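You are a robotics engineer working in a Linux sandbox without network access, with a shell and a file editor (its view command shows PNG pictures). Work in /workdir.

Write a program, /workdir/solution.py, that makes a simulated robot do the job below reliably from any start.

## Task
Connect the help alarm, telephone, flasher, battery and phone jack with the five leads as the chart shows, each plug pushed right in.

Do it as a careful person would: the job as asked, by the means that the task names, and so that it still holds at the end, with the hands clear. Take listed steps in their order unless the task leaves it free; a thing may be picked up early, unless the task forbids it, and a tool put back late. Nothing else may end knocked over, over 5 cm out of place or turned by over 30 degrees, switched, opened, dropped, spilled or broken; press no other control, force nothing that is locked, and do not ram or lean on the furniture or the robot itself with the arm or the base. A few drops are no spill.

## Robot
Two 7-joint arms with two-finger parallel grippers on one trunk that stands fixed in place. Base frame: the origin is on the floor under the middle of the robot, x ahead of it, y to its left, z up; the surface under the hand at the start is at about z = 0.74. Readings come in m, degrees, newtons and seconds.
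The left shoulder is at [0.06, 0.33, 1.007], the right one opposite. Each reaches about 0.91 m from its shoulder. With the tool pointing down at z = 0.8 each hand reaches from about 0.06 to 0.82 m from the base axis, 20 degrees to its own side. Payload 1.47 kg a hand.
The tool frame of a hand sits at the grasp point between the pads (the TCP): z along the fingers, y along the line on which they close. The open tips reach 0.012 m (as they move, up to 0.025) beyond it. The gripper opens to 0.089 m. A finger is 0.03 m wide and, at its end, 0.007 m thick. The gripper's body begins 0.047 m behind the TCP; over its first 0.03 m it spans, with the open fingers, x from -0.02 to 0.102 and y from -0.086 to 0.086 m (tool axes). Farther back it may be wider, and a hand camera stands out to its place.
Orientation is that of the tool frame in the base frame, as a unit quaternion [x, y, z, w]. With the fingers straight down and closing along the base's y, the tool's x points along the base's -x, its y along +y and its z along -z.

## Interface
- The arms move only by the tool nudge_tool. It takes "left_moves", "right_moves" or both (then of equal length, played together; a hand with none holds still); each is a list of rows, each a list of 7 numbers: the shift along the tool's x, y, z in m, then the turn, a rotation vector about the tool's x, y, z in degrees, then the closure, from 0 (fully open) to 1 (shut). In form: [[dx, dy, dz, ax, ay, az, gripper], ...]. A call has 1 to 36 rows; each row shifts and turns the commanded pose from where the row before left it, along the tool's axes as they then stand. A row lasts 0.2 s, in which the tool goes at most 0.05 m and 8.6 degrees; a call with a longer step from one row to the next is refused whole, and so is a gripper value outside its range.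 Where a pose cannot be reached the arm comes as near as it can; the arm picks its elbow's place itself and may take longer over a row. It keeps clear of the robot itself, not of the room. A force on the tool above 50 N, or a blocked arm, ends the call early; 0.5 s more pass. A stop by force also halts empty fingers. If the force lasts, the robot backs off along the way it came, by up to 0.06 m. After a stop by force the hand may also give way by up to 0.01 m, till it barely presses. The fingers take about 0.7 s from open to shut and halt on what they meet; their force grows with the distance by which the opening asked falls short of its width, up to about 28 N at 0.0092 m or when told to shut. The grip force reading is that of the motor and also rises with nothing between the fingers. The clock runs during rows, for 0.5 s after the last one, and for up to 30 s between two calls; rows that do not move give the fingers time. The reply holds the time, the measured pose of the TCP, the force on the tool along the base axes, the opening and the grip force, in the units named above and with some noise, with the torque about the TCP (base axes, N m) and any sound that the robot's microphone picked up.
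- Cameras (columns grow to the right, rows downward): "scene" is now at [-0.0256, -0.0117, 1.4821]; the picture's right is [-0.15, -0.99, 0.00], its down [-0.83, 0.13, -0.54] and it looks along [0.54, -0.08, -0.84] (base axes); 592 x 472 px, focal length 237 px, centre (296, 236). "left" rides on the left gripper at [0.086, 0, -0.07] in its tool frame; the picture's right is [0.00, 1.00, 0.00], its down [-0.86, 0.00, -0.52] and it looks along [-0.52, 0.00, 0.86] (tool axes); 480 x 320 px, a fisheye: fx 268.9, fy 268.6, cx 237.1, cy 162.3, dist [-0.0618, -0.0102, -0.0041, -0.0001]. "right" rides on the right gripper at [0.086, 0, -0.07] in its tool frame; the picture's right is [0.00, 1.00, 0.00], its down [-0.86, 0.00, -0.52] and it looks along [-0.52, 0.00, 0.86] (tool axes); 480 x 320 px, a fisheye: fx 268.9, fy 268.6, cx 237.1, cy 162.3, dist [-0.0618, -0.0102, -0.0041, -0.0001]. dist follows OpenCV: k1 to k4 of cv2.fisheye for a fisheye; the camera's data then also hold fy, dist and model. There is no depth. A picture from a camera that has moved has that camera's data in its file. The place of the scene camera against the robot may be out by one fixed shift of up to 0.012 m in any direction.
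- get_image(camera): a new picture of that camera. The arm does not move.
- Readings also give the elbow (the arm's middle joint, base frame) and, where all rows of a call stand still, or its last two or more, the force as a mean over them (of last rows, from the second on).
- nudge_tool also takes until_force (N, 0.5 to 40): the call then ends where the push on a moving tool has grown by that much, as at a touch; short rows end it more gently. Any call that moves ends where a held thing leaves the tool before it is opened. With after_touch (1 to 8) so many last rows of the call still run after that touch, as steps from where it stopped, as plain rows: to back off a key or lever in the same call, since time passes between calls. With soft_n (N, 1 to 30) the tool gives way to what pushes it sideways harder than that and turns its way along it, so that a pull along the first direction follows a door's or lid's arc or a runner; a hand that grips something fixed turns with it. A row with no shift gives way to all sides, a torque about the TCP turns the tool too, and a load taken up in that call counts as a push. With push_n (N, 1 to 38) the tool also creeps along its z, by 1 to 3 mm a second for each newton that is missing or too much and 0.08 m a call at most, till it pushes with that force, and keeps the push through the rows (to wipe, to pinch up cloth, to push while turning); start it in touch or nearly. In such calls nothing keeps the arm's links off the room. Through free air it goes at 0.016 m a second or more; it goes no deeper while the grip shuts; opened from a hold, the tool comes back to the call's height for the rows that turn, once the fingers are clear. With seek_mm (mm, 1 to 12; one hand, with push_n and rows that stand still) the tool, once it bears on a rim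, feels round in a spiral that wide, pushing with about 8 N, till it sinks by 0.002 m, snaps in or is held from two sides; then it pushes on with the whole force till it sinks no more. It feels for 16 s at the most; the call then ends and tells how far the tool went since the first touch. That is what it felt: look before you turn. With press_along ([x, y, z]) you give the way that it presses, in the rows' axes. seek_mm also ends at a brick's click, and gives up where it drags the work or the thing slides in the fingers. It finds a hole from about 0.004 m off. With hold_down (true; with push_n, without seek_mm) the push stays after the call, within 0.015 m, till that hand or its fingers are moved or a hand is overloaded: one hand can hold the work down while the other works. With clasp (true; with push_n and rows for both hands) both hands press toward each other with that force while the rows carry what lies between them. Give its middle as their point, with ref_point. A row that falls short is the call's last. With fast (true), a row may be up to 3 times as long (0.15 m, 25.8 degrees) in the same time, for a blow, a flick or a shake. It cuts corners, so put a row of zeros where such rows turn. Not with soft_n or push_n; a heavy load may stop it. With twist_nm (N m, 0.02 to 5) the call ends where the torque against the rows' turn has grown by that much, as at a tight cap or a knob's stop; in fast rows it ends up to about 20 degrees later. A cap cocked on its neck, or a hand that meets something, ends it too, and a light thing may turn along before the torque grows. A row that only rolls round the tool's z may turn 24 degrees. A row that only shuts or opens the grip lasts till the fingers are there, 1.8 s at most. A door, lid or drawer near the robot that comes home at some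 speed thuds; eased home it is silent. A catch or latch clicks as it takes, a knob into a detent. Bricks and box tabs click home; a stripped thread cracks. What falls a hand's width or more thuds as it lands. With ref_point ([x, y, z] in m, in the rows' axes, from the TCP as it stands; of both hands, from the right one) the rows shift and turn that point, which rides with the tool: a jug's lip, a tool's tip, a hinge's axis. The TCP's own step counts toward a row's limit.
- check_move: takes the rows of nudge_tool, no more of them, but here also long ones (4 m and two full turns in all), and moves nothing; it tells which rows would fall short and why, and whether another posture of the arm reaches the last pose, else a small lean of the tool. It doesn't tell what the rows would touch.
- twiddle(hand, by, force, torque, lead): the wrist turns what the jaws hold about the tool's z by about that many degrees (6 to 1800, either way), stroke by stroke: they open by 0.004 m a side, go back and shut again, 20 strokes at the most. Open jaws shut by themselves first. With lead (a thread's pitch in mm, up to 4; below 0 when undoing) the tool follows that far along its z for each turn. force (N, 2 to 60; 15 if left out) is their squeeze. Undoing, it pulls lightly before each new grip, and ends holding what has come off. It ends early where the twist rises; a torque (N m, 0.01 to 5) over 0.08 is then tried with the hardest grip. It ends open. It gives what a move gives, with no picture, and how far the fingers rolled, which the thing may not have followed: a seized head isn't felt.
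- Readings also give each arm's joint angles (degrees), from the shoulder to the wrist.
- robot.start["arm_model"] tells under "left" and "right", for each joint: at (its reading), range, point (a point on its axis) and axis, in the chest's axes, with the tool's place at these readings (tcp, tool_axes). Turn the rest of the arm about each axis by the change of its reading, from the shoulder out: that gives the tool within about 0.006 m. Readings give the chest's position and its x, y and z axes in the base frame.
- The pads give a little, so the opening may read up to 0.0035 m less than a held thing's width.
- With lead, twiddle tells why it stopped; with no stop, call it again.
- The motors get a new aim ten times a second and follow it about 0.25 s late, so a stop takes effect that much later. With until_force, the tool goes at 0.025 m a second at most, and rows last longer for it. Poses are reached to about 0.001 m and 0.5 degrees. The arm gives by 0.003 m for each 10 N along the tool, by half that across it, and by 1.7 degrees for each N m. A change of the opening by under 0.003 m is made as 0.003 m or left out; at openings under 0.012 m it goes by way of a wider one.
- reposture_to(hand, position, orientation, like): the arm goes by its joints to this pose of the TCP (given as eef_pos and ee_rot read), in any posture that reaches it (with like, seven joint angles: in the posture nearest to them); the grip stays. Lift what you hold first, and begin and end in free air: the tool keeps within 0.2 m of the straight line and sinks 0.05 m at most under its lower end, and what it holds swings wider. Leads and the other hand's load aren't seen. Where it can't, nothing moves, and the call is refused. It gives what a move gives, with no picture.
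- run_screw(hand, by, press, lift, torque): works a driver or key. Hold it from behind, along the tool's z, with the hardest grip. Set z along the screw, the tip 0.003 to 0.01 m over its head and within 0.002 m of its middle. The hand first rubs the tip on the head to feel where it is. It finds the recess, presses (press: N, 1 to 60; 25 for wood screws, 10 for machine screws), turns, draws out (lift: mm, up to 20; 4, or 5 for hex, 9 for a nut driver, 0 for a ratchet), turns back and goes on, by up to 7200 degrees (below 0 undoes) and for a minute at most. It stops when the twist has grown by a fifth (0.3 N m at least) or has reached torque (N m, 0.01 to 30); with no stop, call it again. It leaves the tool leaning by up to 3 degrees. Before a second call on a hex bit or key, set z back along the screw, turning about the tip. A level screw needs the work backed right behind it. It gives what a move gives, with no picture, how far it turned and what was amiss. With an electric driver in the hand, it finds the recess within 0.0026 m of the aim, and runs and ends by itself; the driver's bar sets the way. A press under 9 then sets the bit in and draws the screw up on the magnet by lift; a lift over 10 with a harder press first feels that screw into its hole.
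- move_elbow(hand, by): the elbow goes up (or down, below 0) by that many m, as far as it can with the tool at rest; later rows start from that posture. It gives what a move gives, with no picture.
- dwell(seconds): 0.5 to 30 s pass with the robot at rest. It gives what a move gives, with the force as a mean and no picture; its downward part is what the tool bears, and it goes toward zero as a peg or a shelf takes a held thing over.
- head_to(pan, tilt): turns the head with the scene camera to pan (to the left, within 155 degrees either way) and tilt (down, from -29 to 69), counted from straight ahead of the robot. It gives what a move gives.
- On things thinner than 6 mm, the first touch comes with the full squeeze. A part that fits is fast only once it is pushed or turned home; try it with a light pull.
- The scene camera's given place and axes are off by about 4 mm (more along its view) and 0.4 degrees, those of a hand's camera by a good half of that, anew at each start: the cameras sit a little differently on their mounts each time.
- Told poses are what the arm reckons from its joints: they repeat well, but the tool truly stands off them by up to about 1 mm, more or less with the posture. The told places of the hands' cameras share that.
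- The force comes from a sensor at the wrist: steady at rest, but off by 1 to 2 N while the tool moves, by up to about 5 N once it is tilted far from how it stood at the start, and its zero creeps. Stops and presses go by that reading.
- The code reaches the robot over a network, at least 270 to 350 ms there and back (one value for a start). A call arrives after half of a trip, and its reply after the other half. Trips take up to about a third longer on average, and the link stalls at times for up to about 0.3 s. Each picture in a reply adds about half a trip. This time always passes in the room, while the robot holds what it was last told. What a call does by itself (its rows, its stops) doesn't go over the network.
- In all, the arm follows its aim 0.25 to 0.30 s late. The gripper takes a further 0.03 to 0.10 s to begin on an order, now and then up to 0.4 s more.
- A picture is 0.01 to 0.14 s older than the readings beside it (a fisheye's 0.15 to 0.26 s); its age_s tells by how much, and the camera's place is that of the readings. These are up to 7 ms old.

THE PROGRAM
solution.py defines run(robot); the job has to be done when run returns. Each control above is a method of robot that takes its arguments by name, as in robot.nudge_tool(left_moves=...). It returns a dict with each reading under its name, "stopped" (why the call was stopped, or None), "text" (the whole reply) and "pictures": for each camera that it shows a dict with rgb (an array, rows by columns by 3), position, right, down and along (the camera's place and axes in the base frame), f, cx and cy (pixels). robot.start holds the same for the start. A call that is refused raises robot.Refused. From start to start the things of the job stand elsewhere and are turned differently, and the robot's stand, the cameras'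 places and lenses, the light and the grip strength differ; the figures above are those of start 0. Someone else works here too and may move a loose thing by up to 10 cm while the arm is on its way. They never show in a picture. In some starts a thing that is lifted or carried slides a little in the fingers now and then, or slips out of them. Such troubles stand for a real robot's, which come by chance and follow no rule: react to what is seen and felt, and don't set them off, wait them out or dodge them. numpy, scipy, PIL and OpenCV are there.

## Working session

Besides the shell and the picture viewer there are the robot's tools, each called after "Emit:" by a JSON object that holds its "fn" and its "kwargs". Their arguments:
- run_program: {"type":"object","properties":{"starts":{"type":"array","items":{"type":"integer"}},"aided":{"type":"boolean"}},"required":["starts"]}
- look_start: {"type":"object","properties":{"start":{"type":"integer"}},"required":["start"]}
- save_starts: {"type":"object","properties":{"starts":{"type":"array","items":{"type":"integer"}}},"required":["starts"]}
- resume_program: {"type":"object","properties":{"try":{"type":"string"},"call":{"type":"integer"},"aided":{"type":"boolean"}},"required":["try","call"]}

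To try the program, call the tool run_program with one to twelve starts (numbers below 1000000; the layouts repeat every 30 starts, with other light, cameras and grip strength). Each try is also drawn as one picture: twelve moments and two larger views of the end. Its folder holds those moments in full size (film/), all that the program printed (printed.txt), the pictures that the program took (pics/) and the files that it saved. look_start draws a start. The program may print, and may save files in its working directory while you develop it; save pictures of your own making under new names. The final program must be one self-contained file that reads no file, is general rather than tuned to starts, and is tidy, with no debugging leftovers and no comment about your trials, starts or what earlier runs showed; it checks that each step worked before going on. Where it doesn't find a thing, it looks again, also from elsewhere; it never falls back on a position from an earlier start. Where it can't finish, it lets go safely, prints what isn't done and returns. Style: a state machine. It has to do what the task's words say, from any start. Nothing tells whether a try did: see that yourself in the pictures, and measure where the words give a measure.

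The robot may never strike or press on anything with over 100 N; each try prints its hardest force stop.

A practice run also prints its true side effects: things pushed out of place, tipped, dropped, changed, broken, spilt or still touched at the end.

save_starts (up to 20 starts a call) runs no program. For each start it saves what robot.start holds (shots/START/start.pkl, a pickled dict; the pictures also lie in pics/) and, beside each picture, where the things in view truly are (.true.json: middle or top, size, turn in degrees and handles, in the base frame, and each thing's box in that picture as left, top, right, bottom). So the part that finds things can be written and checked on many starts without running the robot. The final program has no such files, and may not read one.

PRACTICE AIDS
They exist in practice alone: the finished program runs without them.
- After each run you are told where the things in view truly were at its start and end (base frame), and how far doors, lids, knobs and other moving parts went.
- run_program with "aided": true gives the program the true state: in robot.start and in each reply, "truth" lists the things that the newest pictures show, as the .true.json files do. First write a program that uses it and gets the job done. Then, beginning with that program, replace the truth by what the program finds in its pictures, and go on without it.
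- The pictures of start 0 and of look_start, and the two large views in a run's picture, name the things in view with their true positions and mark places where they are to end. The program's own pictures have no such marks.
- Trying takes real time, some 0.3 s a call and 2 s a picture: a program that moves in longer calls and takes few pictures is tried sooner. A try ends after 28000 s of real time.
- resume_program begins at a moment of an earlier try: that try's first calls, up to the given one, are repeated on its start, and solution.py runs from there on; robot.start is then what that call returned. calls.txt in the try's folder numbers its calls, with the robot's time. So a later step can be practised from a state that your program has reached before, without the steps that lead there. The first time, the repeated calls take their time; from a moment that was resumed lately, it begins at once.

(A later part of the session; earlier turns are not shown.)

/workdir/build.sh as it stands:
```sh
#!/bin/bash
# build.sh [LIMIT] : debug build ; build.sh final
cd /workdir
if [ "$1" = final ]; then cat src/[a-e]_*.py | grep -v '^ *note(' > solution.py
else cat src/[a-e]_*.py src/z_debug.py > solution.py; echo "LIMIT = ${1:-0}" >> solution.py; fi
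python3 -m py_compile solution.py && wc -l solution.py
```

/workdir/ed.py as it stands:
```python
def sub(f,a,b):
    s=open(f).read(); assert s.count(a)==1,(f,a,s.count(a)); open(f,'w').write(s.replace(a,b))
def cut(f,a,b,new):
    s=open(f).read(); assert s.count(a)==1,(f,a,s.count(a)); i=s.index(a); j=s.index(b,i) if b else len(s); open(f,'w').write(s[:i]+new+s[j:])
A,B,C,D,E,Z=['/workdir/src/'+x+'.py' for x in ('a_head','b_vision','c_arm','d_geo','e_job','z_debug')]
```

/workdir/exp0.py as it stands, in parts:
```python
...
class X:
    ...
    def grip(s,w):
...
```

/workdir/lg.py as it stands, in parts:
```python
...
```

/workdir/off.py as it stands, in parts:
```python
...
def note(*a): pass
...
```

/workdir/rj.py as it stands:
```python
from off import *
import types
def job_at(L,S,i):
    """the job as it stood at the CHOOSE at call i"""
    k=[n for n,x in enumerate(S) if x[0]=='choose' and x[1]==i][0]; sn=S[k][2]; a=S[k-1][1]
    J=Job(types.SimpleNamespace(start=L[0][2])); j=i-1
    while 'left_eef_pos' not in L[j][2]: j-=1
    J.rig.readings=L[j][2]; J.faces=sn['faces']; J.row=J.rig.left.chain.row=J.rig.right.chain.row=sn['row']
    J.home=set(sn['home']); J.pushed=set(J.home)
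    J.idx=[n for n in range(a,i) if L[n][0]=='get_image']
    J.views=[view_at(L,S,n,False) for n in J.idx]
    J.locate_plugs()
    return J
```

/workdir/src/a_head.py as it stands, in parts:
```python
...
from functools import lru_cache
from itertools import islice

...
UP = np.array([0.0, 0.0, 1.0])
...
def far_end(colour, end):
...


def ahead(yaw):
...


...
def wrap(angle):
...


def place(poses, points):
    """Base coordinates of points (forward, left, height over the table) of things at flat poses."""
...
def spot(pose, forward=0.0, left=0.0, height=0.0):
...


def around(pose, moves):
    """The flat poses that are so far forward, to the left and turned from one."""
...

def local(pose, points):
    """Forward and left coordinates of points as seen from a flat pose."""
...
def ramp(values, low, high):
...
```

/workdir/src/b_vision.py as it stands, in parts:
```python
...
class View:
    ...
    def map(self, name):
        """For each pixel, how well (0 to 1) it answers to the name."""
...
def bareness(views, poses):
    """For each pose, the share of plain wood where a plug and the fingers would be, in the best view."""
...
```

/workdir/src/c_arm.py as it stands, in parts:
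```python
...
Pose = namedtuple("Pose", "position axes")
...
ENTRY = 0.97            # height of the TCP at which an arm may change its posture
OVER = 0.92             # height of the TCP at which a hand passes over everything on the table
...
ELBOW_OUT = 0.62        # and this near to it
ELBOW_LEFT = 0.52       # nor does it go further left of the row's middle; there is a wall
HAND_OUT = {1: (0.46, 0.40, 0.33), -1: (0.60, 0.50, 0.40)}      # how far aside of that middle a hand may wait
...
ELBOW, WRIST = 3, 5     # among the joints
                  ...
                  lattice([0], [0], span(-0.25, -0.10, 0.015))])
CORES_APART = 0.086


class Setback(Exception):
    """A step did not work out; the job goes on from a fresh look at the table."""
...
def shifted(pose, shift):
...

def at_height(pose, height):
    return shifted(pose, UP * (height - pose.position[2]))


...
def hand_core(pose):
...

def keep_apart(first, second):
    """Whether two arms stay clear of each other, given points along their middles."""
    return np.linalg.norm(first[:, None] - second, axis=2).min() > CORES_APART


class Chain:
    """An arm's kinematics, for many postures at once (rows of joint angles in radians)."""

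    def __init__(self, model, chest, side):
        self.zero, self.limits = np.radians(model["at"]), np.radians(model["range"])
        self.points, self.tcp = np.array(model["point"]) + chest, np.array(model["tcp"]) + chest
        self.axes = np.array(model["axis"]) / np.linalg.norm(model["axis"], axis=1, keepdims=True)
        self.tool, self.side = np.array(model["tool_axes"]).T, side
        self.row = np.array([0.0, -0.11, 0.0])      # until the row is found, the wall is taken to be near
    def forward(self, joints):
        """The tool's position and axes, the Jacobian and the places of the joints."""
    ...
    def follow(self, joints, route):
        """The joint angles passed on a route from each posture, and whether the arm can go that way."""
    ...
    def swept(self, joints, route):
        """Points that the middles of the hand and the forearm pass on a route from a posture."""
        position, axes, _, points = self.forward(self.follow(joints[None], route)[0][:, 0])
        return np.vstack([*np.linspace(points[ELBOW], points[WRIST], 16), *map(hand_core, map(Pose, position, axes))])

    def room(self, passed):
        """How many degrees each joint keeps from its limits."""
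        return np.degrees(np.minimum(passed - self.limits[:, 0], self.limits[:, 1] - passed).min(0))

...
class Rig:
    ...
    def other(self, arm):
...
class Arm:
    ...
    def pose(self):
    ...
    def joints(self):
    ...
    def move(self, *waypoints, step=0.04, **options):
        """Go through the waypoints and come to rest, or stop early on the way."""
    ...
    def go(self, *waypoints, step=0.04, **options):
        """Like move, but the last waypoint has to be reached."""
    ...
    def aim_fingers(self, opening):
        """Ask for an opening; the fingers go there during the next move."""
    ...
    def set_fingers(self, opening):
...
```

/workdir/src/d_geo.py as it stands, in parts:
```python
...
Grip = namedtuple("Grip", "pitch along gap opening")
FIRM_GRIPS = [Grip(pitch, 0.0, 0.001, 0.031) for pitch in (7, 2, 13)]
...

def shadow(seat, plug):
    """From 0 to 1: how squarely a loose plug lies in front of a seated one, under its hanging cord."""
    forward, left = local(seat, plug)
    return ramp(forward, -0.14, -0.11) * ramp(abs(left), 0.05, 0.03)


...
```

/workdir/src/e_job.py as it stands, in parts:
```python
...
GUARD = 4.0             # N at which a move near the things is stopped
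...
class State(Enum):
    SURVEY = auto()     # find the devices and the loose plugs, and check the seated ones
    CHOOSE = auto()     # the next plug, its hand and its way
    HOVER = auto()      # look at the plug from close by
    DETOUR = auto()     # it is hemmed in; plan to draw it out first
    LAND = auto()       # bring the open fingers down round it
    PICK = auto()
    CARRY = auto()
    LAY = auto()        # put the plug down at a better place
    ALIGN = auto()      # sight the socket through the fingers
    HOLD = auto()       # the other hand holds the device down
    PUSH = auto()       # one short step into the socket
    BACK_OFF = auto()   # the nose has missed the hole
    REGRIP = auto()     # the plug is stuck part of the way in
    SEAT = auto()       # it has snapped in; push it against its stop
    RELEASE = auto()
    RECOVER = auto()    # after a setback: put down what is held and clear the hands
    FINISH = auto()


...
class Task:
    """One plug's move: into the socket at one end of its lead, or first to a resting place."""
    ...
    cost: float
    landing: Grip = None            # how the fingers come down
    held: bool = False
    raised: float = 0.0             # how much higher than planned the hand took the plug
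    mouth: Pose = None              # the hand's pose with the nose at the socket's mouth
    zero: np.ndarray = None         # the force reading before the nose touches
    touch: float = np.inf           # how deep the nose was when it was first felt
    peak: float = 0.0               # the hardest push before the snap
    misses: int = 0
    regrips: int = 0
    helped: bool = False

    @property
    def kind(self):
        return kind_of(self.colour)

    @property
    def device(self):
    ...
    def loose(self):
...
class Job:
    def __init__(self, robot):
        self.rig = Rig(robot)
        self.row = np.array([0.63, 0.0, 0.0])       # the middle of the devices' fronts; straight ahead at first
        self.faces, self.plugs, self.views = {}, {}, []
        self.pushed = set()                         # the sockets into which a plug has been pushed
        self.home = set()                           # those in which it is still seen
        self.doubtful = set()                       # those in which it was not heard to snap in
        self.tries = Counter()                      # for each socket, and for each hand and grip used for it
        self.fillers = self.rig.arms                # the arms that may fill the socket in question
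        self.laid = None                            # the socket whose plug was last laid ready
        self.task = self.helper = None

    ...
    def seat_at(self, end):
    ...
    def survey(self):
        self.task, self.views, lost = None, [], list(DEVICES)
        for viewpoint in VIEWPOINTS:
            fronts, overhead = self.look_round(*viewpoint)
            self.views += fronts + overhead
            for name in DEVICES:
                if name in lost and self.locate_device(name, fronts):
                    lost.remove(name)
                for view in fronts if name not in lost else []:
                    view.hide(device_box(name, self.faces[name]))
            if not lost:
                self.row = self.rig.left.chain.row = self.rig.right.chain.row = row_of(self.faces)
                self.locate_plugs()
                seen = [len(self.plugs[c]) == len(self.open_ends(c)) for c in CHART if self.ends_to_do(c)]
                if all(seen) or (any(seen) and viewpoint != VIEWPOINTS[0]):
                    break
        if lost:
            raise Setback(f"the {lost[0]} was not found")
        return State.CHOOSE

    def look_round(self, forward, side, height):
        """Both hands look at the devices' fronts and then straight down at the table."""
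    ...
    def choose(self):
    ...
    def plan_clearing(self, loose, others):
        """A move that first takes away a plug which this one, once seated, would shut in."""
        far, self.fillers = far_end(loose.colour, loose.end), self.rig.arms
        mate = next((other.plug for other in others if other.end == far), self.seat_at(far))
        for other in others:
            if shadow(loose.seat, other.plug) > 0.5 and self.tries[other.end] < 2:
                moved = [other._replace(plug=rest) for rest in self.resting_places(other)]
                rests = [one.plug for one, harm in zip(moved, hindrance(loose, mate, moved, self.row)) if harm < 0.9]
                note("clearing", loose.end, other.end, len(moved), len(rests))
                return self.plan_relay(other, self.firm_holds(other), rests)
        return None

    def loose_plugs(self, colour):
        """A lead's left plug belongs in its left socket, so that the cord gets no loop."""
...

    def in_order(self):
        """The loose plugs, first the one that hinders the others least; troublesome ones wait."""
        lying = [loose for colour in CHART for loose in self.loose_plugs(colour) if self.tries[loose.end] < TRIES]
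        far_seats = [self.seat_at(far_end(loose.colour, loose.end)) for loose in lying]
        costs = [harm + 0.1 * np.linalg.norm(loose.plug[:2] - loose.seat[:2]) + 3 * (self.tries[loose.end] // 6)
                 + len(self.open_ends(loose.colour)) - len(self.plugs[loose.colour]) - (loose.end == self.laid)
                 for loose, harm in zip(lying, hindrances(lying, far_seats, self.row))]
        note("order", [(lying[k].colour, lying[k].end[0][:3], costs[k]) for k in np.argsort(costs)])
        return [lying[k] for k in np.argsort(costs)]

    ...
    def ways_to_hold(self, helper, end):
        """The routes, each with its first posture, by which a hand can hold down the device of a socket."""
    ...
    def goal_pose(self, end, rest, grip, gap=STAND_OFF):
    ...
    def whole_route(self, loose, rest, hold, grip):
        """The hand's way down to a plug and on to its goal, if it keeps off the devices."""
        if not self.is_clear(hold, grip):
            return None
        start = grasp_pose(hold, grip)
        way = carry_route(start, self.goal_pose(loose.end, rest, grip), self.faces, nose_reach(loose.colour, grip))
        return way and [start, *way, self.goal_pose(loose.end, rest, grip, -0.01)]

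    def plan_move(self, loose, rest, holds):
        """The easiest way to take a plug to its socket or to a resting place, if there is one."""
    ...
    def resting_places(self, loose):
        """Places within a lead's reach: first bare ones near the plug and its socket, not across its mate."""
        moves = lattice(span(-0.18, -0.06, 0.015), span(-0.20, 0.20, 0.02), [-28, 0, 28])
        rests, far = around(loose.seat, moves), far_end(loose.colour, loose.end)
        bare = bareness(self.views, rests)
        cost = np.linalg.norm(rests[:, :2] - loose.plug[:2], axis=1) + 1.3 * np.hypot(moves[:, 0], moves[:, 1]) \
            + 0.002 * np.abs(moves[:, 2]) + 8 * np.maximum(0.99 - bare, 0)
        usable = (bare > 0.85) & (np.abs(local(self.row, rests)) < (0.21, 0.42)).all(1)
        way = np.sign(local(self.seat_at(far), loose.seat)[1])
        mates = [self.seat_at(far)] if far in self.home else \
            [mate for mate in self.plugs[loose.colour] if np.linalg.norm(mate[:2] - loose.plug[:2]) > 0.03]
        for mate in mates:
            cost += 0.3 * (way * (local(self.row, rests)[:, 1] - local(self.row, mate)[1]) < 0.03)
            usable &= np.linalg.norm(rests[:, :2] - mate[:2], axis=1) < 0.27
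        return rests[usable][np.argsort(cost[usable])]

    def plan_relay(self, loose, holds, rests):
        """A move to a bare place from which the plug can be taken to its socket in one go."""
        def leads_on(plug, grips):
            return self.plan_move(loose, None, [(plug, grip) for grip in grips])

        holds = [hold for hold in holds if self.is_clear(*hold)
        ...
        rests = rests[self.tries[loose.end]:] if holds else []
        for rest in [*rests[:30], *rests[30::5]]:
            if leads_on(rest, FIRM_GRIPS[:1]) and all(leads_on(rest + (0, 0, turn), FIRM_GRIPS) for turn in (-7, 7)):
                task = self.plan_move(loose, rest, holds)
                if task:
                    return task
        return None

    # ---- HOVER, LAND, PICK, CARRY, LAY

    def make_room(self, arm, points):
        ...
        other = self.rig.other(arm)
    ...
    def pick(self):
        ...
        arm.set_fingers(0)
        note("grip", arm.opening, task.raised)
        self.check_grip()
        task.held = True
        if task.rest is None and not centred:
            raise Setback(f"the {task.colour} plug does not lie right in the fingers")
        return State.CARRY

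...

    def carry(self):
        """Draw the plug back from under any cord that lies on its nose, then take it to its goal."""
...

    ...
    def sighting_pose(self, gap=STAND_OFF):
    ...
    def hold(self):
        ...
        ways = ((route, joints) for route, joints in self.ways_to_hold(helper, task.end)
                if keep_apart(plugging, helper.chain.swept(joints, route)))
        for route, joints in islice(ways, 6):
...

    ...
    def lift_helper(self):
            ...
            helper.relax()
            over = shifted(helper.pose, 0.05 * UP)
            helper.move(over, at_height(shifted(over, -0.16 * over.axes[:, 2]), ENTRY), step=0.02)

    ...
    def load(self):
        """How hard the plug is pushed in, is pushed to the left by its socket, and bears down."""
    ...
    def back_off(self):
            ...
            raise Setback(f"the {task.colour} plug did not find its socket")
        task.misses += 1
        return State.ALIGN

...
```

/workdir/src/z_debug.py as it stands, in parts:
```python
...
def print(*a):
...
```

View /workdir/runs/022_start50/film/09_1066s.png

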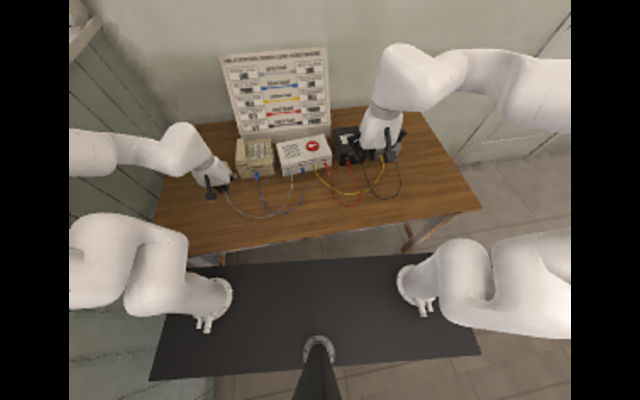

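```bash
cd /workdir && cat > sb.py <<'E'
from off import *
import os
out=[]
for d in sorted(glob.glob('/workdir/runs/01[4-9]*')+glob.glob('/workdir/runs/02*')):
    if not os.path.exists(d+'/log.pkl'): continue
    D=pickle.load(open(d+'/log.pkl','rb')); L,S=D['log'],D['states']
    for k,(n,i,sn) in enumerate(S[:-1]):
        if n!='lay': continue
        t=sn['task']; j=S[k+1][1]; P=[]
        for m in range(j,min(j+9,len(L))):
            q=[np.array([*x['centre'],x['yaw']+90]) for x in L[m][2].get('truth',[]) if x['name']==t['colour']+' plug'] if L[m][0]=='get_image' else []
            if len(q)==2: P=q
        if not P: continue
        P.sort(key=lambda p:np.linalg.norm(p[:2]-t['rest'][:2])); p,m=P; r=t['rest']
        v=r[:2]-m[:2]; ang=wrap(np.degrees(np.arctan2(v[1],v[0]))-r[2])
        out.append((np.linalg.norm(v),ang,wrap(p[3]-r[2]),wrap(t['plug'][2]-r[2]),t['grip'][1],np.linalg.norm(p[:2]-r[:2]),p[2],m[2]>0.77,t['colour'],d[-11:],i))
for o in sorted(out): print('d %.3f away %4.0f spring %4.0f was %4.0f grip %.3f off %.3f z %.3f seated %d %s %s %d'%o)
E
python3 sb.py
```

```text
d 0.062 away  128 spring   29 was   24 grip 0.000 off 0.004 z 0.747 seated 0 yellow 022_start55 23
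d 0.098 away  147 spring   -0 was   52 grip 0.000 off 0.001 z 0.746 seated 1 grey 022_start50 559
d 0.098 away -146 spring    3 was    2 grip 0.000 off 0.003 z 0.746 seated 0 grey 022_start54 272
d 0.104 away  162 spring    1 was   50 grip 0.000 off 0.002 z 0.748 seated 1 grey 015_start38 486
d 0.115 away  -26 spring    4 was   -3 grip -0.072 off 0.003 z 0.746 seated 0 grey 021_start44 24
d 0.132 away  141 spring   27 was   25 grip 0.000 off 0.003 z 0.746 seated 1 grey 021_start46 308
d 0.138 away  101 spring    4 was   34 grip -0.048 off 0.003 z 0.747 seated 1 red 015_start86 271
d 0.140 away  130 spring    2 was   -4 grip -0.025 off 0.003 z 0.748 seated 1 yellow 021_start67 339
d 0.153 away  130 spring    6 was   53 grip 0.000 off 0.003 z 0.746 seated 1 black 021_start67 201
d 0.153 away  158 spring   14 was   66 grip 0.000 off 0.009 z 0.746 seated 1 grey 021_start44 379
d 0.158 away  120 spring   18 was   54 grip 0.000 off 0.010 z 0.747 seated 1 black 022_start97 148
d 0.160 away  101 spring   13 was   -9 grip 0.000 off 0.003 z 0.746 seated 1 yellow 022_start52 81
d 0.161 away   50 spring   -6 was  -31 grip 0.000 off 0.001 z 0.746 seated 0 blue 022_start54 21
d 0.163 away  119 spring   -0 was   42 grip 0.000 off 0.001 z 0.746 seated 1 grey 021_start72 451
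d 0.167 away  125 spring   23 was   51 grip 0.000 off 0.016 z 0.746 seated 1 black 015_start37 155
d 0.171 away  115 spring   30 was   35 grip 0.000 off 0.001 z 0.747 seated 0 grey 015_start86 22
d 0.178 away  -74 spring   -1 was   17 grip 0.000 off 0.003 z 0.746 seated 0 red 022_start52 143
d 0.187 away  106 spring   13 was   35 grip 0.000 off 0.004 z 0.746 seated 0 yellow 022_start53 63
d 0.191 away -118 spring  -12 was  -41 grip -0.048 off 0.006 z 0.746 seated 1 blue 022_start54 431
d 0.191 away  116 spring   13 was   70 grip -0.036 off 0.008 z 0.747 seated 1 blue 022_start52 407
d 0.194 away  135 spring   32 was   63 grip 0.000 off 0.004 z 0.746 seated 1 grey 022_start50 513
d 0.196 away  111 spring   21 was   73 grip 0.000 off 0.002 z 0.747 seated 1 black 021_start44 202
d 0.196 away  101 spring   -6 was   56 grip -0.025 off 0.002 z 0.746 seated 1 red 015_start39 253
d 0.197 away  115 spring   20 was   14 grip 0.000 off 0.005 z 0.746 seated 1 grey 22_start100 367
d 0.198 away  113 spring   12 was   45 grip 0.000 off 0.001 z 0.747 seated 1 grey 015_start42 380
d 0.198 away  102 spring   10 was   28 grip -0.048 off 0.007 z 0.747 seated 1 black 015_start86 113
d 0.201 away  107 spring   28 was   64 grip 0.000 off 0.002 z 0.747 seated 1 black 022_start50 105
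d 0.208 away  -95 spring  -35 was   -9 grip 0.000 off 0.003 z 0.747 seated 0 black 014_start88 133
d 0.210 away  102 spring   28 was   92 grip 0.000 off 0.005 z 0.747 seated 1 black 021_start43 110
d 0.211 away  -97 spring    8 was  -11 grip 0.000 off 0.011 z 0.749 seated 0 black 014_start88 179
d 0.216 away  101 spring   17 was   -9 grip -0.025 off 0.005 z 0.746 seated 1 yellow 015_start38 261
d 0.220 away   99 spring   31 was  -12 grip 0.000 off 0.004 z 0.747 seated 1 yellow 022_start50 80
d 0.222 away -158 spring  -40 was  -63 grip 0.000 off 0.039 z 0.747 seated 0 black 014_start88 156
d 0.224 away  105 spring   39 was   39 grip 0.000 off 0.001 z 0.746 seated 1 grey 021_start45 350
d 0.231 away  106 spring   45 was   38 grip 0.000 off 0.010 z 0.746 seated 1 grey 015_start42 303
d 0.231 away  107 spring   44 was   70 grip 0.000 off 0.010 z 0.746 seated 1 grey 022_start53 475
d 0.235 away   98 spring   17 was   19 grip 0.000 off 0.005 z 0.746 seated 1 yellow 021_start47 177
d 0.236 away  102 spring   33 was   57 grip -0.088 off 0.020 z 0.747 seated 1 black 022_start53 241
d 0.238 away  114 spring   24 was   17 grip -0.088 off 0.017 z 0.746 seated 1 grey 015_start40 448
d 0.243 away  111 spring   23 was   21 grip -0.088 off 0.005 z 0.746 seated 1 grey 014_start34 480
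d 0.247 away  163 spring   49 was   52 grip 0.000 off 0.010 z 0.747 seated 1 grey 015_start38 462
d 0.251 away  104 spring   45 was   66 grip 0.000 off 0.012 z 0.749 seated 1 grey 021_start72 405
d 0.252 away   76 spring -167 was   49 grip -0.025 off 0.013 z 0.747 seated 1 yellow 022_start55 105
d 0.258 away  114 spring   37 was   18 grip -0.048 off 0.012 z 0.747 seated 1 grey 021_start44 357
d 0.260 away  108 spring   25 was    6 grip 0.000 off 0.002 z 0.746 seated 1 grey 022_start50 536
d 0.263 away  105 spring   25 was   12 grip -0.088 off 0.009 z 0.746 seated 1 grey 015_start38 439
d 0.264 away  115 spring   27 was   29 grip -0.060 off 0.002 z 0.747 seated 1 grey 021_start70 490
d 0.264 away  106 spring   35 was  -39 grip -0.036 off 0.036 z 0.748 seated 1 yellow 014_start88 329
d 0.265 away  114 spring   45 was   45 grip 0.000 off 0.005 z 0.746 seated 1 grey 015_start42 357
d 0.265 away  122 spring   43 was   45 grip 0.000 off 0.005 z 0.747 seated 1 grey 021_start72 428
d 0.268 away  151 spring   62 was   70 grip 0.000 off 0.006 z 0.746 seated 1 grey 022_start50 479
d 0.269 away   99 spring   41 was   -1 grip 0.000 off 0.003 z 0.746 seated 1 grey 022_start50 458
d 0.274 away  107 spring   -3 was   46 grip -0.048 off 0.041 z 0.750 seated 1 grey 022_start53 495
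```

```bash
cd /workdir && python3 - <<'E'
from ed import *
sub(C,'''CORES_APART = 0.086
''','''CORES_APART = 0.086
FOREARMS_APART = 0.176
''')
cut(C,'def keep_apart','class Chain','''def keep_apart(first, second, least=CORES_APART):
    return np.linalg.norm(first[:, None] - second, axis=2).min() > least


def arms_pass(first, second):
    """Whether two arms stay clear of each other, given the points that their forearms and hands pass."""
    return keep_apart(first[0], second[0], FOREARMS_APART) and keep_apart(np.vstack(first), np.vstack(second))


''')
cut(C,'''        """Points that the middles of the hand''','    def room','''        """Points that the middle of the forearm passes on a route from a posture, and those of the hand."""
        position, axes, _, points = self.forward(self.follow(joints[None], route)[0][:, 0])
        return np.vstack(np.linspace(points[ELBOW], points[WRIST], 16)), \\
            np.vstack([hand_core(pose) for pose in map(Pose, position, axes)])

''')
sub(E,'if keep_apart(plugging, helper','if arms_pass(plugging, helper')
E
cat > hk.py <<'E'
from off import *
import off,os,types
for d in sorted(glob.glob('/workdir/runs/02[12]*')):
    D=pickle.load(open(d+'/log.pkl','rb')); L,S=D['log'],D['states']; out=[]
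    for n,i,sn in S:
        if n!='hold': continue
        J=Job(types.SimpleNamespace(start=L[0][2])); j=i-1
        while 'left_eef_pos' not in L[j][2]: j-=1
        J.rig.readings=L[j][2]; J.faces=sn['faces']; J.row=J.rig.left.chain.row=J.rig.right.chain.row=sn['row']; t=sn['task']
        J.task=task=Task(t['colour'],t['end'],t['plug'],J.seat_at(t['end']),t['rest'],t['hold'],Grip(*t['grip']),getattr(J.rig,t['arm']),None,0)
        h=J.rig.other(task.arm); pl=task.arm.chain.swept(task.arm.joints,[task.arm.pose,J.sighting_pose(0)])
        W=[(r,h.chain.swept(q,r)) for r,q in J.ways_to_hold(h,task.end)]
        def desc(ws): return '%d:%d'%(len(ws),round(np.degrees(np.arccos(-ws[0][2].axes[2,2])))) if ws else 'NONE'
        a=[r for r,s in W if keep_apart(np.vstack(pl),np.vstack(s))]; b=[r for r,s in W if arms_pass(pl,s)]
        out.append(t['end'][0][:3]+t['end'][1][:2]+t['arm'][0].upper()+' '+desc(a)+('' if desc(a)==desc(b) else '>'+desc(b)))
    print(d[-8:],' | '.join(out))
E
python3 hk.py
```

```text
_start43 bat5 R 13:60 | bat12R 1:60 | helPOR 25:52 | helBER 31:40 | helLIL 22:52 | telLIL 4:60 | helPHL 24:40
_start44 helLIL 39:28 | helBER 46:28 | bat5 R 33:52 | bat12R 8:60 | helPOR 42:28 | helPHL 37:28>36:28 | telLIL 13:40
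_start45 helBER 46:28 | bat5 R 34:40>22:52 | bat12R 7:60 | helPOL 13:28>10:28 | helLIL 39:28>38:28 | helPHL 37:28>34:28 | telLIL 15:40
_start46 bat5 R 29:52>22:52 | bat12R 7:60 | helPOL 12:28>9:40 | helLIL 39:28 | helBER 46:28 | helPHR 37:28>35:28 | telLIL 12:40
_start47 bat5 R 24:60>21:60 | helBEL 9:52 | bat12R 5:60 | helPOL 7:40>6:40 | helPHL 14:52 | helLIL 14:60 | telLIL 4:60
_start67 helLIL 32:40 | bat12R 4:60 | bat5 R 24:60 | helPOR 38:40 | helBER 46:28 | helPHL 35:28 | telLIL 3:60
_start70 bat5 R 30:52 | bat12R 6:60 | helPOL 12:28>11:28 | helLIL 27:40 | helBER 46:28 | helPHL 31:40>30:40 | telLIL 4:60
_start72 bat5 R 12:52 | helBEL 16:28 | helLIL 35:40 | bat12R 1:60 | helPOL 13:28 | helPOR 18:60 | helPHL 35:28 | telLIL 4:60
start100 bat5 R 30:52 | bat12R 6:60 | helPOL 13:28>12:28 | helLIL 28:40 | helBER 46:28 | helPHL 32:40>31:40 | telLIL 4:60
_start48 helLIR 9:28>7:40 | bat5 L 10:28>7:40 | bat12R 11:60>10:60 | helPOR 41:28>39:40 | helLIR 9:28>7:40 | helLIL 38:28 | helBER 46:28>44:28 | helPHL 36:28 | telLIL 4:60
_start50 bat5 R 42:40>30:40 | bat12R 11:60 | helBEL 16:28 | helPOL 12:28>9:28 | helPHL 37:28>34:28 | helLIL 39:28 | telLIL 14:40
_start52 bat5 R 44:28 | helBER 46:28 | bat12R 11:60 | helPOL 13:28>10:28 | helLIL 39:28 | helPHL 37:28 | telLIL 11:52
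_start53 helLIL 39:28 | helBER 46:28 | bat5 R 44:28>35:28 | bat12R 11:60 | helPOL 13:28>9:40 | helPHR 36:28>33:28 | telLIL 17:28
_start54 telLIL 10:52 | bat5 R 28:52>22:52 | bat12R 6:60 | helPOL 13:28>10:28 | helBER 46:28 | helLIR 10:28>8:28 | helPHR 36:28>34:28
_start55 helBER 46:28 | bat5 R 35:40 | helLIL 39:28 | bat12R 8:60 | helPOL 13:28>10:28 | helPHL 37:28>36:28 | telLIL 15:40
_start59 bat5 L 8:28>6:40 | bat12R 11:60 | helPOR 42:28>40:28 | helLIL 38:28 | helPHL 37:28>36:28 | helBER 46:28>45:28 | bat5 R 44:28 | telLIL 4:60
_start97 helLIL 32:40 | bat12R 4:60 | helPOR 38:40 | helBER 45:28 | bat5 R 24:60 | helPHL 36:28 | telLIL 3:60
```

```bash
cd /workdir && python3 - <<'E'
from ed import *
# spring-back
sub(D,'''def shadow(seat, plug):''','''def spring_back(rests, mate):
    """Roughly how far a taut cord turns a plug away from its mate when it is let go at each resting place."""
    away = rests[..., :2] - mate[:2]
    bend = wrap(np.degrees(np.arctan2(away[..., 1], away[..., 0])) - rests[..., 2])
    return 0.35 * bend * ramp(np.linalg.norm(away, axis=-1), 0.11, 0.27)


def shadow(seat, plug):''')
cut(E,'''        rests, far = around(loose.seat, moves)''','''        return rests[usable]''','''        rests, mate = around(loose.seat, moves), self.mate_of(loose)
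        bare = bareness(self.views, rests)
        way = np.sign(local(self.seat_at(far_end(loose.colour, loose.end)), loose.seat)[1])
        across = way * (local(self.row, rests)[:, 1] - local(self.row, mate)[1]) < 0.03
        cost = np.linalg.norm(rests[:, :2] - loose.plug[:2], axis=1) + 1.3 * np.hypot(moves[:, 0], moves[:, 1]) \\
            + 0.002 * (np.abs(moves[:, 2]) + np.abs(spring_back(rests, mate))) + 8 * np.maximum(0.99 - bare, 0) \\
            + 0.3 * across
        usable = (bare > 0.85) & (np.abs(local(self.row, rests)) < (0.21, 0.42)).all(1) \\
            & (np.linalg.norm(rests[:, :2] - mate[:2], axis=1) < 0.27)
''')
sub(E,'''        for rest in [*rests[:30], *rests[30::5]]:
            if leads_on(rest, FIRM_GRIPS[:1]) and all(leads_on(rest + (0, 0, turn), FIRM_GRIPS) for turn in (-7, 7)):
                task = self.plan_move(loose, rest, holds)
                if task:
                    return task
        return None
''','''        for springiness, rest in product((1, 0), [*rests[:30], *rests[30::5]]):
            turn = springiness * spring_back(rest, self.mate_of(loose))
            if leads_on(rest + (0, 0, turn), FIRM_GRIPS[:1]) \\
                    and all(leads_on(rest + (0, 0, turn + error), FIRM_GRIPS) for error in (-8, 8)):
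                task = self.plan_move(loose, rest, holds)
                if task:
                    return task
        return None
''')
sub(A,'import islice','import islice, product')
sub(E,'''        far, self.fillers = far_end(loose.colour, loose.end), self.rig.arms
        mate = next((other.plug for other in others if other.end == far), self.seat_at(far))
''','''        mate, self.fillers = self.mate_of(loose), self.rig.arms
''')
sub(E,'''    def in_order(self):''','''    def mate_of(self, loose):
        """The pose of the plug at the other end of a lead."""
        far = far_end(loose.colour, loose.end)
        return next((other.plug for other in self.loose_plugs(loose.colour) if other.end == far), self.seat_at(far))

    def in_order(self):''')
# rise at the end of a route
sub(E,'''        return way and [start, *way, self.goal_pose(loose.end, rest, grip, -0.01)]''','''        end = self.goal_pose(loose.end, rest, grip, -0.01)
        return way and [start, *way, end, at_height(end, OVER - 0.03)]''')
sub(E,'''down to a plug and on to its goal, if''','''down to a plug, on to its goal and up again, if''')
# helper's retreat
sub(E,'''            over = shifted(helper.pose, 0.05 * UP)
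            helper.move(over, at_height(shifted(over, -0.16 * over.axes[:, 2]), ENTRY), step=0.02)''','''            over, lean = shifted(helper.pose, 0.05 * UP), helper.pose.axes[:, 2] * (1, 1, 0)
            helper.move(over, at_height(shifted(over, -0.14 * lean / np.linalg.norm(lean)), ENTRY), step=0.02)''')
sub(E,'''        return State.CHOOSE

    def look_round''','''        self.tries[None] = 0
        return State.CHOOSE

    def look_round''')
sub(E,'''        task.misses += 1
        return State.ALIGN''','''        if task.peak < 1.5 and self.helper:     # the arms are in each other's way
            self.lift_helper()
        else:
            task.misses += 1
        return State.ALIGN''')
E
cat ev17.py; sed -i 's/keep_apart(pl/arms_pass(pl/' st12.py; python3 st12.py; sed -i 's/^ELBOW_LEFT = 0.52 /ELBOW_LEFT = 0.51 /' src/c_arm.py; python3 st12.py
```

```text
from rj import *
import off
off.note=lambda *a: a[0]=='clearing' and print('   ',*a)
for a in sys.argv[1:]:
    r,s=map(int,a.split(':')); L,S=load(r,s)
    for k,x in enumerate(S):
        if x[0]=='choose' and 6<=len(x[2]['home'])<=8 and S[k-2][0]=='release':
            J=job_at(L,S,x[1]); t0=time.time(); J.choose(); t=J.task; o=S[k+1][2]['task']
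            print(s,x[1],t.colour,t.end[0],t.plug.round(3),t.rest,'was',o['colour'],o['end'][0],'%.0fs'%(time.time()-t0))
1 00000000 00000000 gLI:L yBE:R(2,0)> yBE:R kPO:R k5 :R r12:R rPO:R bPH:L gLI:R(2,0)> bLI:L 12s
2  00000000 gLI:L yBE:R kPO:R k5 :R r12:R rPO:R yBE:R bPH:L(2,0) bLI:L(13,0) gLI:L 3s
3  00000000 gLI:L yBE:R kPO:R k5 :R r12:R rPO:R yBE:R bPH:L bLI:L gLI:L 5s
4  00000000 yBE:R gLI:L yBE:R kPO:R r12:R k5 :R rPO:R bPH:L gLI:L> bLI:L> 17s
5  00000000 yBE:R r12:R yBE:R kPO:R k5 :R rPO:R gLI:L bPH:L bLI:L gLI:L 4s
6  00000000 bLI:L yBE:R(2,0)> kPO:R k5 :R r12:R rPO:R bPH:R gLI:L gLI:R yBE:R 4s
11  00000000 yBE:R kPO:R k5 :R r12:R yBE:L rPO:L gLI:L bPH:L bLI:L> gLI:L> 4s
19  00000000 yBE:R kPO:R k5 :R yBE:R> r12:R rPO:R gLI:L bPH:L bLI:L> gLI:L 4s
21  00000000 kPO:R k5 :R r12:R! rPO:R gLI:L yBE:R yBE:R bPH:L gLI:L> bLI:L 8s
26  00000000 gLI:R> bLI:L yBE:R> yBE:R kPO:R k5 :R r12:R rPO:L bPH:L gLI:L 7s
27  00000000 yBE:R kPO:R k5 :R r12:R gLI:L rPO:L yBE:R bPH:L(0,-25)> gLI:L> bLI:L 7s
28  00000000 r12:R yBE:R> yBE:R kPO:R(13,0) k5 :R rPO:R gLI:L bPH:L bLI:L gLI:L 10s
1 00000000 00100000 gLI:L yBE:R(2,0)> yBE:R kPO:R k5 :R r12:R rPO:R bPH:L gLI:R(2,0)> bLI:L 13s
2  00000000 gLI:L yBE:R kPO:R k5 :R r12:R rPO:R yBE:R bPH:L(2,0) bLI:L(13,0) gLI:L 3s
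3  00000000 gLI:L yBE:R kPO:R k5 :R r12:R rPO:R yBE:R bPH:L bLI:L gLI:L 5s
4  00000000 yBE:R gLI:L yBE:R kPO:R r12:R k5 :R rPO:R bPH:L gLI:L> bLI:L> 17s
5  00000000 yBE:R r12:R yBE:R kPO:R k5 :R rPO:R gLI:L bPH:L> bLI:L gLI:L 5s
6  00000000 bLI:L yBE:R(2,0)> kPO:R k5 :R r12:R rPO:R bPH:R gLI:L gLI:R yBE:R 4s
11  00000000 yBE:R kPO:R k5 :R r12:R yBE:L rPO:L gLI:L bPH:L bLI:L> gLI:L> 4s
19  00000000 yBE:R kPO:R k5 :R yBE:R> r12:R rPO:R gLI:L bPH:L bLI:L> gLI:L 4s
21  00000000 kPO:R k5 :R r12:R! rPO:R gLI:L yBE:R yBE:R bPH:L gLI:L> bLI:L 8s
26  00000000 gLI:R(2,0)> bLI:L yBE:R> yBE:R kPO:R k5 :R r12:R rPO:L bPH:L gLI:L 10s
27  00000000 yBE:R kPO:R k5 :R r12:R gLI:L rPO:L yBE:R bPH:L(0,-25)> gLI:L> bLI:L 7s
28  00000000 r12:R yBE:R> yBE:R kPO:R(13,0) k5 :R rPO:R gLI:L bPH:L bLI:L gLI:L 10s
```

```bash
cd /workdir && cat > ev18.py <<'E'
from rj import *
for a in sys.argv[1:]:
    r,s=map(int,a.split(':')); L,S=load(r,s)
    for k,x in enumerate(S[:-1]):
        o=S[k+1][2]['task']
        if x[0]=='choose' and o and (o['rest'] is not None or o['end'][0]=='phone jack') and not (s==53 and x[1]>510) and not (s==70 and x[1]>400):
            J=job_at(L,S,x[1]); t0=time.time(); J.choose(); t=J.task
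            if not t: print(s,x[1],'NONE'); continue
            print(s,x[1],t.colour,t.end[0][:5],t.arm.name[0],t.grip[:2],t.plug.round(3),t.rest,t.rest is not None and round(float(spring_back(t.rest,J.mate_of(t.loose)))),'was',o['arm'][0],o['grip'][:2],o['rest'],'%.0fs'%(time.time()-t0))
E
(python3 ev18.py 22:50 22:53 21:72 & python3 ev18.py 21:44 21:45 21:46 21:43 & python3 ev18.py 21:70 22:100 22:97 22:52 & python3 ev18.py 22:54 22:55 22:59 22:48 21:47; wait) | sort -n
```

```text
43 462 grey phone l (7, 0.0) [  0.511   0.111 -59.5  ] None False was l (7, 0.0) None 0s
43 541 grey phone l (7, 0.0) [ 0.641  0.321 22.3  ] None False was l (7, 0.0) None 0s
43 96 black batte l (13, 0.0) [ 0.493  0.032 89.   ] [ 0.6161 -0.1635 -2.98  ] 18 was l (7, 0.0) [ 0.6172 -0.1435 -2.98  ] 5s
44 189 black batte l (7, 0.0) [ 0.42  -0.126 70.2  ] [ 0.5195 -0.208  -3.1   ] 20 was l (7, 0.0) [ 0.5195 -0.208  -3.1   ] 3s
44 348 blue telep l (2, 0.0) [ 0.451  0.36  10.3  ] [0.4032 0.302  6.7   ] 0 was l (0, -0.088) [0.4825 0.3106 2.8   ] 2s
44 369 blue help  l (7, 0.0) [0.462 0.259 8.3  ] None False was l (2, 0.0) [  0.4907   0.1895 -24.36  ] 1s
44 391 blue help  l (7, 0.0) [0.462 0.259 8.5  ] None False was l (7, 0.0) None 0s
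45 340 grey phone r (7, 0.0) [ 0.455  0.161 35.2  ] [  0.5087   0.2064 -32.    ] 17 was l (7, 0.0) [ 0.5129  0.2662 -4.    ] 9s
45 362 blue telep l (7, 0.0) [ 0.413  0.297 61.3  ] None False was l (13, 0.0) None 0s
46 297 blue telep l (7, 0.0) [ 0.496  0.31  -7.7  ] [  0.3993   0.2634 -19.24  ] 0 was r (7, 0.0) [  0.5128   0.1533 -30.54  ] 7s
46 321 blue help  r (7, 0.0) [ 0.478  0.211 -8.5  ] None False was l (2, 0.0) None 0s
47 167 yellow help  r (7, 0.0) [ 0.602 -0.12  57.1  ] [ 0.5741 -0.0826 39.92  ] 26 was r (7, 0.0) [ 0.5741 -0.0826 39.92  ] 4s
47 410 grey phone l (7, 0.0) [ 0.589  0.276 19.2  ] None False was l (7, 0.0) None 0s
48 609 grey phone l (7, 0.0) [ 0.494  0.226 33.1  ] None False was l (7, 0.0) None 0s
50 424 grey phone l (0, -0.088) [0.476 0.176 8.5  ] [0.4518 0.3203 5.96  ] 31 was l (0, -0.088) [0.4518 0.3203 5.96  ] 22s
50 436 grey phone l (0, -0.088) [0.473 0.176 8.9  ] [0.4521 0.3203 5.84  ] 31 was l (0, -0.088) [0.4521 0.3203 5.84  ] 14s
50 448 grey phone l (0, -0.088) [ 0.475  0.176 12.4  ] [0.4506 0.3377 7.86  ] 34 was l (2, 0.0) [0.4506 0.3377 7.86  ] 20s
50 469 grey phone l (7, 0.0) [ 0.45   0.336 48.5  ] [  0.3487   0.2019 -19.94  ] 36 was l (13, 0.0) [  0.3523   0.2832 -19.94  ] 28s
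50 499 grey phone r (7, 0.0) [ 0.346  0.285 43.8  ] [  0.4572   0.1774 -20.28  ] 3 was r (2, 0.0) [  0.4465   0.2566 -20.28  ] 6s
50 525 grey phone r (7, 0.0) [ 0.448  0.256 13.8  ] [  0.4653   0.1816 -22.42  ] 2 was l (13, 0.0) [0.4218 0.318  5.58  ] 5s
50 547 grey phone r (0, -0.06) [ 0.419  0.316 33.4  ] [  0.4699   0.1599 -21.52  ] 0 was r (13, 0.0) [  0.4699   0.1599 -21.52  ] 5s
50 571 grey phone l (7, 0.0) [  0.467   0.161 -18.   ] None False was l (7, 0.0) None 0s
50 70 yellow help  r (7, 0.0) [ 0.522 -0.244 -1.8  ] [ 0.5174 -0.1736 13.02  ] 11 was r (7, 0.0) [ 0.5039 -0.1151 13.02  ] 1s
50 91 black batte l (7, 0.0) [ 0.405 -0.133 72.   ] [ 0.5069 -0.2142  8.1   ] 17 was l (7, 0.0) [ 0.5041 -0.1944  8.1   ] 2s
52 133 yellow help  r (7, 0.0) [ 0.497 -0.132 18.5  ] [ 0.5056 -0.0685  3.54  ] 22 was r (7, 0.0) [ 0.4839 -0.0829 -3.26  ] 1s
52 324 grey phone l (7, 0.0) [0.467 0.235 5.5  ] None False was l (7, 0.0) None 0s
52 398 blue telep l (0, -0.036) [ 0.535  0.411 63.7  ] [ 0.4991  0.2457 -3.4   ] 21 was l (0, -0.036) [ 0.4991  0.2457 -3.4   ] 1s
52 71 black batte r (7, 0.0) [ 0.485 -0.051 46.7  ] None False was r (7, 0.0) [ 0.4935 -0.1289  3.36  ] 0s
53 465 grey phone r (2, 0.0) [ 0.413  0.12  65.3  ] [  0.4656   0.2143 -32.8   ] 19 was l (13, 0.0) [ 0.4706  0.2741 -4.8   ] 4s
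53 486 grey phone l (7, 0.0) [ 0.466  0.267 38.   ] [ 0.3658  0.2606 -4.02  ] 42 was l (0, -0.072) [ 0.4598  0.3142 -4.02  ] 3s
53 506 grey phone l (7, 0.0) [ 0.445  0.276 -6.4  ] None False was l (7, 0.0) None 0s
53 53 yellow help  r (13, 0.0) [ 0.41  -0.333 36.   ] [ 0.4352 -0.251  24.1   ] 10 was r (2, 0.0) [ 0.4365 -0.231  -3.9   ] 6s
54 261 grey help  l (7, 0.0) [ 0.475 -0.028 -2.   ] [ 0.4004  0.021  -3.38  ] 0 was l (7, 0.0) [ 0.4004  0.021  -3.38  ] 1s
54 327 grey phone l (7, 0.0) [ 0.485  0.068 -5.8  ] None False was l (7, 0.0) None 0s
54 9 blue telep l (7, 0.0) [  0.482   0.21  -31.6  ] [ 0.5386  0.2463 -1.1   ] 6 was l (7, 0.0) [ 0.5386  0.2463 -1.1   ] 3s
55 364 grey phone l (7, 0.0) [ 0.449  0.119 54.5  ] None False was l (7, 0.0) None 0s
55 9 black flash r (7, 0.0) [  0.468  -0.279 -25.2  ] None False was r (7, 0.0) [  0.3951  -0.2946 -12.16  ] 0s
55 96 yellow help  r (0, -0.072) [ 0.421 -0.288 70.   ] [ 0.3928 -0.1694 16.54  ] 25 was r (0, -0.088) [ 0.4969 -0.1088 16.54  ] 74s
59 428 grey phone l (2, 0.0) [ 0.437  0.303 37.7  ] None False was l (7, 0.0) None 0s
70 391 grey phone l (2, 0.0) [ 0.515  0.231 11.   ] None False was l (7, 0.0) None 1s
72 395 blue help  l (7, 0.0) [ 0.649  0.284 -4.1  ] None False was l (7, 0.0) [  0.6984   0.3209 -14.56  ] 0s
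72 417 blue help  l (7, 0.0) [ 0.649  0.285 -1.2  ] None False was l (7, 0.0) [  0.6204   0.3234 -15.64  ] 0s
72 440 blue help  l (7, 0.0) [ 0.647  0.277 -7.1  ] None False was l (7, 0.0) [  0.6585   0.2288 -14.92  ] 0s
72 463 blue help  l (7, 0.0) [ 0.646  0.277 -8.8  ] None False was l (2, 0.0) None 0s
97 113 black batte l (7, 0.0) [ 0.511 -0.139 55.8  ] [ 0.5573 -0.1923 -3.86  ] 21 was l (7, 0.0) [ 0.5573 -0.1923 -3.86  ] 3s
97 132 black batte l (7, 0.0) [ 0.507 -0.163 51.   ] [ 0.5557 -0.2131 -3.5   ] 17 was r (2, 0.0) [ 0.5545 -0.2331 -3.5   ] 3s
97 413 grey phone l (7, 0.0) [ 0.552  0.185 61.9  ] None False was l (7, 0.0) None 0s
100 357 grey phone l (7, 0.0) [ 0.509  0.234 18.   ] [0.5249 0.2002 6.1   ] 1 was l (7, 0.0) [0.5143 0.2997 6.1   ] 7s
100 419 grey phone l (7, 0.0) [ 0.515  0.298 29.5  ] [0.5228 0.2015 5.38  ] 2 was l (2, 0.0) None 8s
```

```bash
cd /workdir && python3 - <<'E'
from ed import *
sub(E,'''    CARRY = auto()
''','''    ROLL = auto()       # a keyed plug stands on its edge or its side; tip it over
    CARRY = auto()
''')
sub(E,'''    misses: int = 0
''','''    rolls: int = 0
    misses: int = 0
''')
sub(E,'''        self.tries = Counter() ''','''        self.overturned = set()                     # those whose plug has been found on its side
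        self.tries = Counter() ''')
sub(E,'''        note("grip", arm.opening, task.raised)
''','''        note("grip", arm.opening, task.raised)
        if task.kind.keyed and task.grip in FIRM_GRIPS and 0.012 < arm.opening < 0.0205 \\
                and abs(arm.opening - task.kind.width) > 0.0012:
            return State.ROLL
''')
sub(E,'''    def carry(self):''','''    def roll(self):
        """Tip the plug about its axis and let it go; always the same way, but back once it has lain on its side."""
        task, arm, start = self.task, self.task.arm, self.task.arm.pose
        task.held, task.rolls = True, task.rolls + 1
        if arm.opening < task.kind.width:
            self.overturned.add(task.end)
        angle = np.interp(arm.opening, [0.0138, 0.0162, 0.0185, 0.0193], [30, 10, 20, 30])
        spin = ahead(task.hold[2]) * (-angle if task.end in self.overturned else angle)
        lifted, axis = shifted(start, 0.011 * UP), spot(task.hold, height=0.020)
        ways = ([lifted, turned(lifted, axis, part * spin)] for part in (1.0, 0.7, 0.4))
        way = next(filter(arm.can_follow, ways), None)
        note("roll", spin, way and Rotation.from_matrix(way[0].axes.T @ way[1].axes).magnitude())
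        if way is None or task.rolls > 8:
            raise Setback(f"the {task.colour} plug cannot be laid flat here")
        arm.go(*way, until_force=GUARD + 2)
        arm.set_fingers(0.026)
        task.held = False
        arm.go(lifted, until_force=GUARD + 2)
        arm.aim_fingers(task.grip.opening)
        arm.go(start, step=0.0025, until_force=GUARD)
        return State.PICK

    def carry(self):''')
sub(E,'LAND, PICK, CARRY','LAND, PICK, ROLL, CARRY')
sub(C,'''def at_height(pose''','''def turned(pose, centre, spin):
    turn = Rotation.from_rotvec(spin, degrees=True).as_matrix()
    return Pose(centre + turn @ (pose.position - centre), turn @ pose.axes)


def at_height(pose''')
E
python3 mkres.py 22 53 514 "J.first=State.PICK"
```

```text
1913 solution.py
```

Emit:
{"fn": "resume_program", "kwargs": {"try": "022_start53", "call": 513, "aided": true}}

```text
start 53: the program ran to its end; ended at 2223 s after 435 calls; force stops 0; side effects: none; picture: runs/023_start53/film.png
truly, at the start (base frame, m): grey lead middle [0.317, 0.114, 0.744]; grey plug middle [0.438, 0.17, 0.746], turned -87.0 degrees; grey plug middle [0.442, 0.07, 0.746], turned -88.0 degrees; blue lead middle [0.319, 0.289, 0.743]; blue plug middle [0.445, 0.33, 0.746], turned -94.0 degrees; blue plug middle [0.438, 0.23, 0.746], turned -94.0 degrees; yellow lead middle [0.344, -0.444, 0.743]; yellow plug middle [0.418, -0.334, 0.746], turned -56.0 degrees; yellow plug middle [0.474, -0.416, 0.746], turned -56.0 degrees; red lead middle [0.346, 0.036, 0.743]; red plug middle [0.456, 0.106, 0.746], turned -80.0 degrees; red plug middle [0.474, 0.008, 0.746], turned -80.0 degrees; black lead middle [0.268, -0.143, 0.743]; black plug middle [0.397, -0.125, 0.746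], turned -104.0 degrees; black plug middle [0.372, -0.222, 0.746], turned -104.0 degrees; backup power pack middle [0.586, -0.233, 0.784], turned -87.0 degrees
truly, at the end (base frame, m): grey lead middle [0.392, 0.119, 0.753]; grey plug middle [0.455, 0.217, 0.751], turned -126.0 degrees; grey plug middle [0.52, 0.047, 0.776], turned -92.0 degrees; blue lead middle [0.41, 0.091, 0.757]; blue plug middle [0.538, 0.171, 0.776], turned -91.0 degrees; blue plug middle [0.517, -0.004, 0.776], turned -94.0 degrees; yellow lead middle [0.407, -0.201, 0.757]; yellow plug middle [0.514, -0.056, 0.776], turned -93.0 degrees; yellow plug middle [0.493, -0.361, 0.776], turned -95.0 degrees; red lead middle [0.436, -0.082, 0.762]; red plug middle [0.508, -0.107, 0.776], turned -95.0 degrees; red plug middle [0.491, -0.209, 0.776], turned -88.0 degrees; black lead middle [0.374, -0.34, 0.755]; black plug middle [0.494, -0.266, 0.776], turned -87.0 degrees; black plug middle [0.487, -0.417, 0.776], turned -94.0 degrees; backup power pack middle [0.586, -0.233, 0.784], turned -87.0 degrees
2 PICK: the grey plug is not between the fingers
70 ROLL: the grey plug cannot be laid flat here
140 ROLL: the grey plug cannot be laid flat here
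214 ROLL: the grey plug cannot be laid flat here
287 ROLL: the grey plug cannot be laid flat here
311 ROLL: the grey plug cannot be laid flat here
334 LAND: something lies beside the grey plug
376 LAND: something lies beside the grey plug
394 HOVER: the grey plug is out of reach
411 HOVER: the grey plug is out of reach
428 HOVER: the grey plug is out of reach
436 not done: the grey lead is not in LINE of the phone jack
home 9 calls 436 real 6143
```

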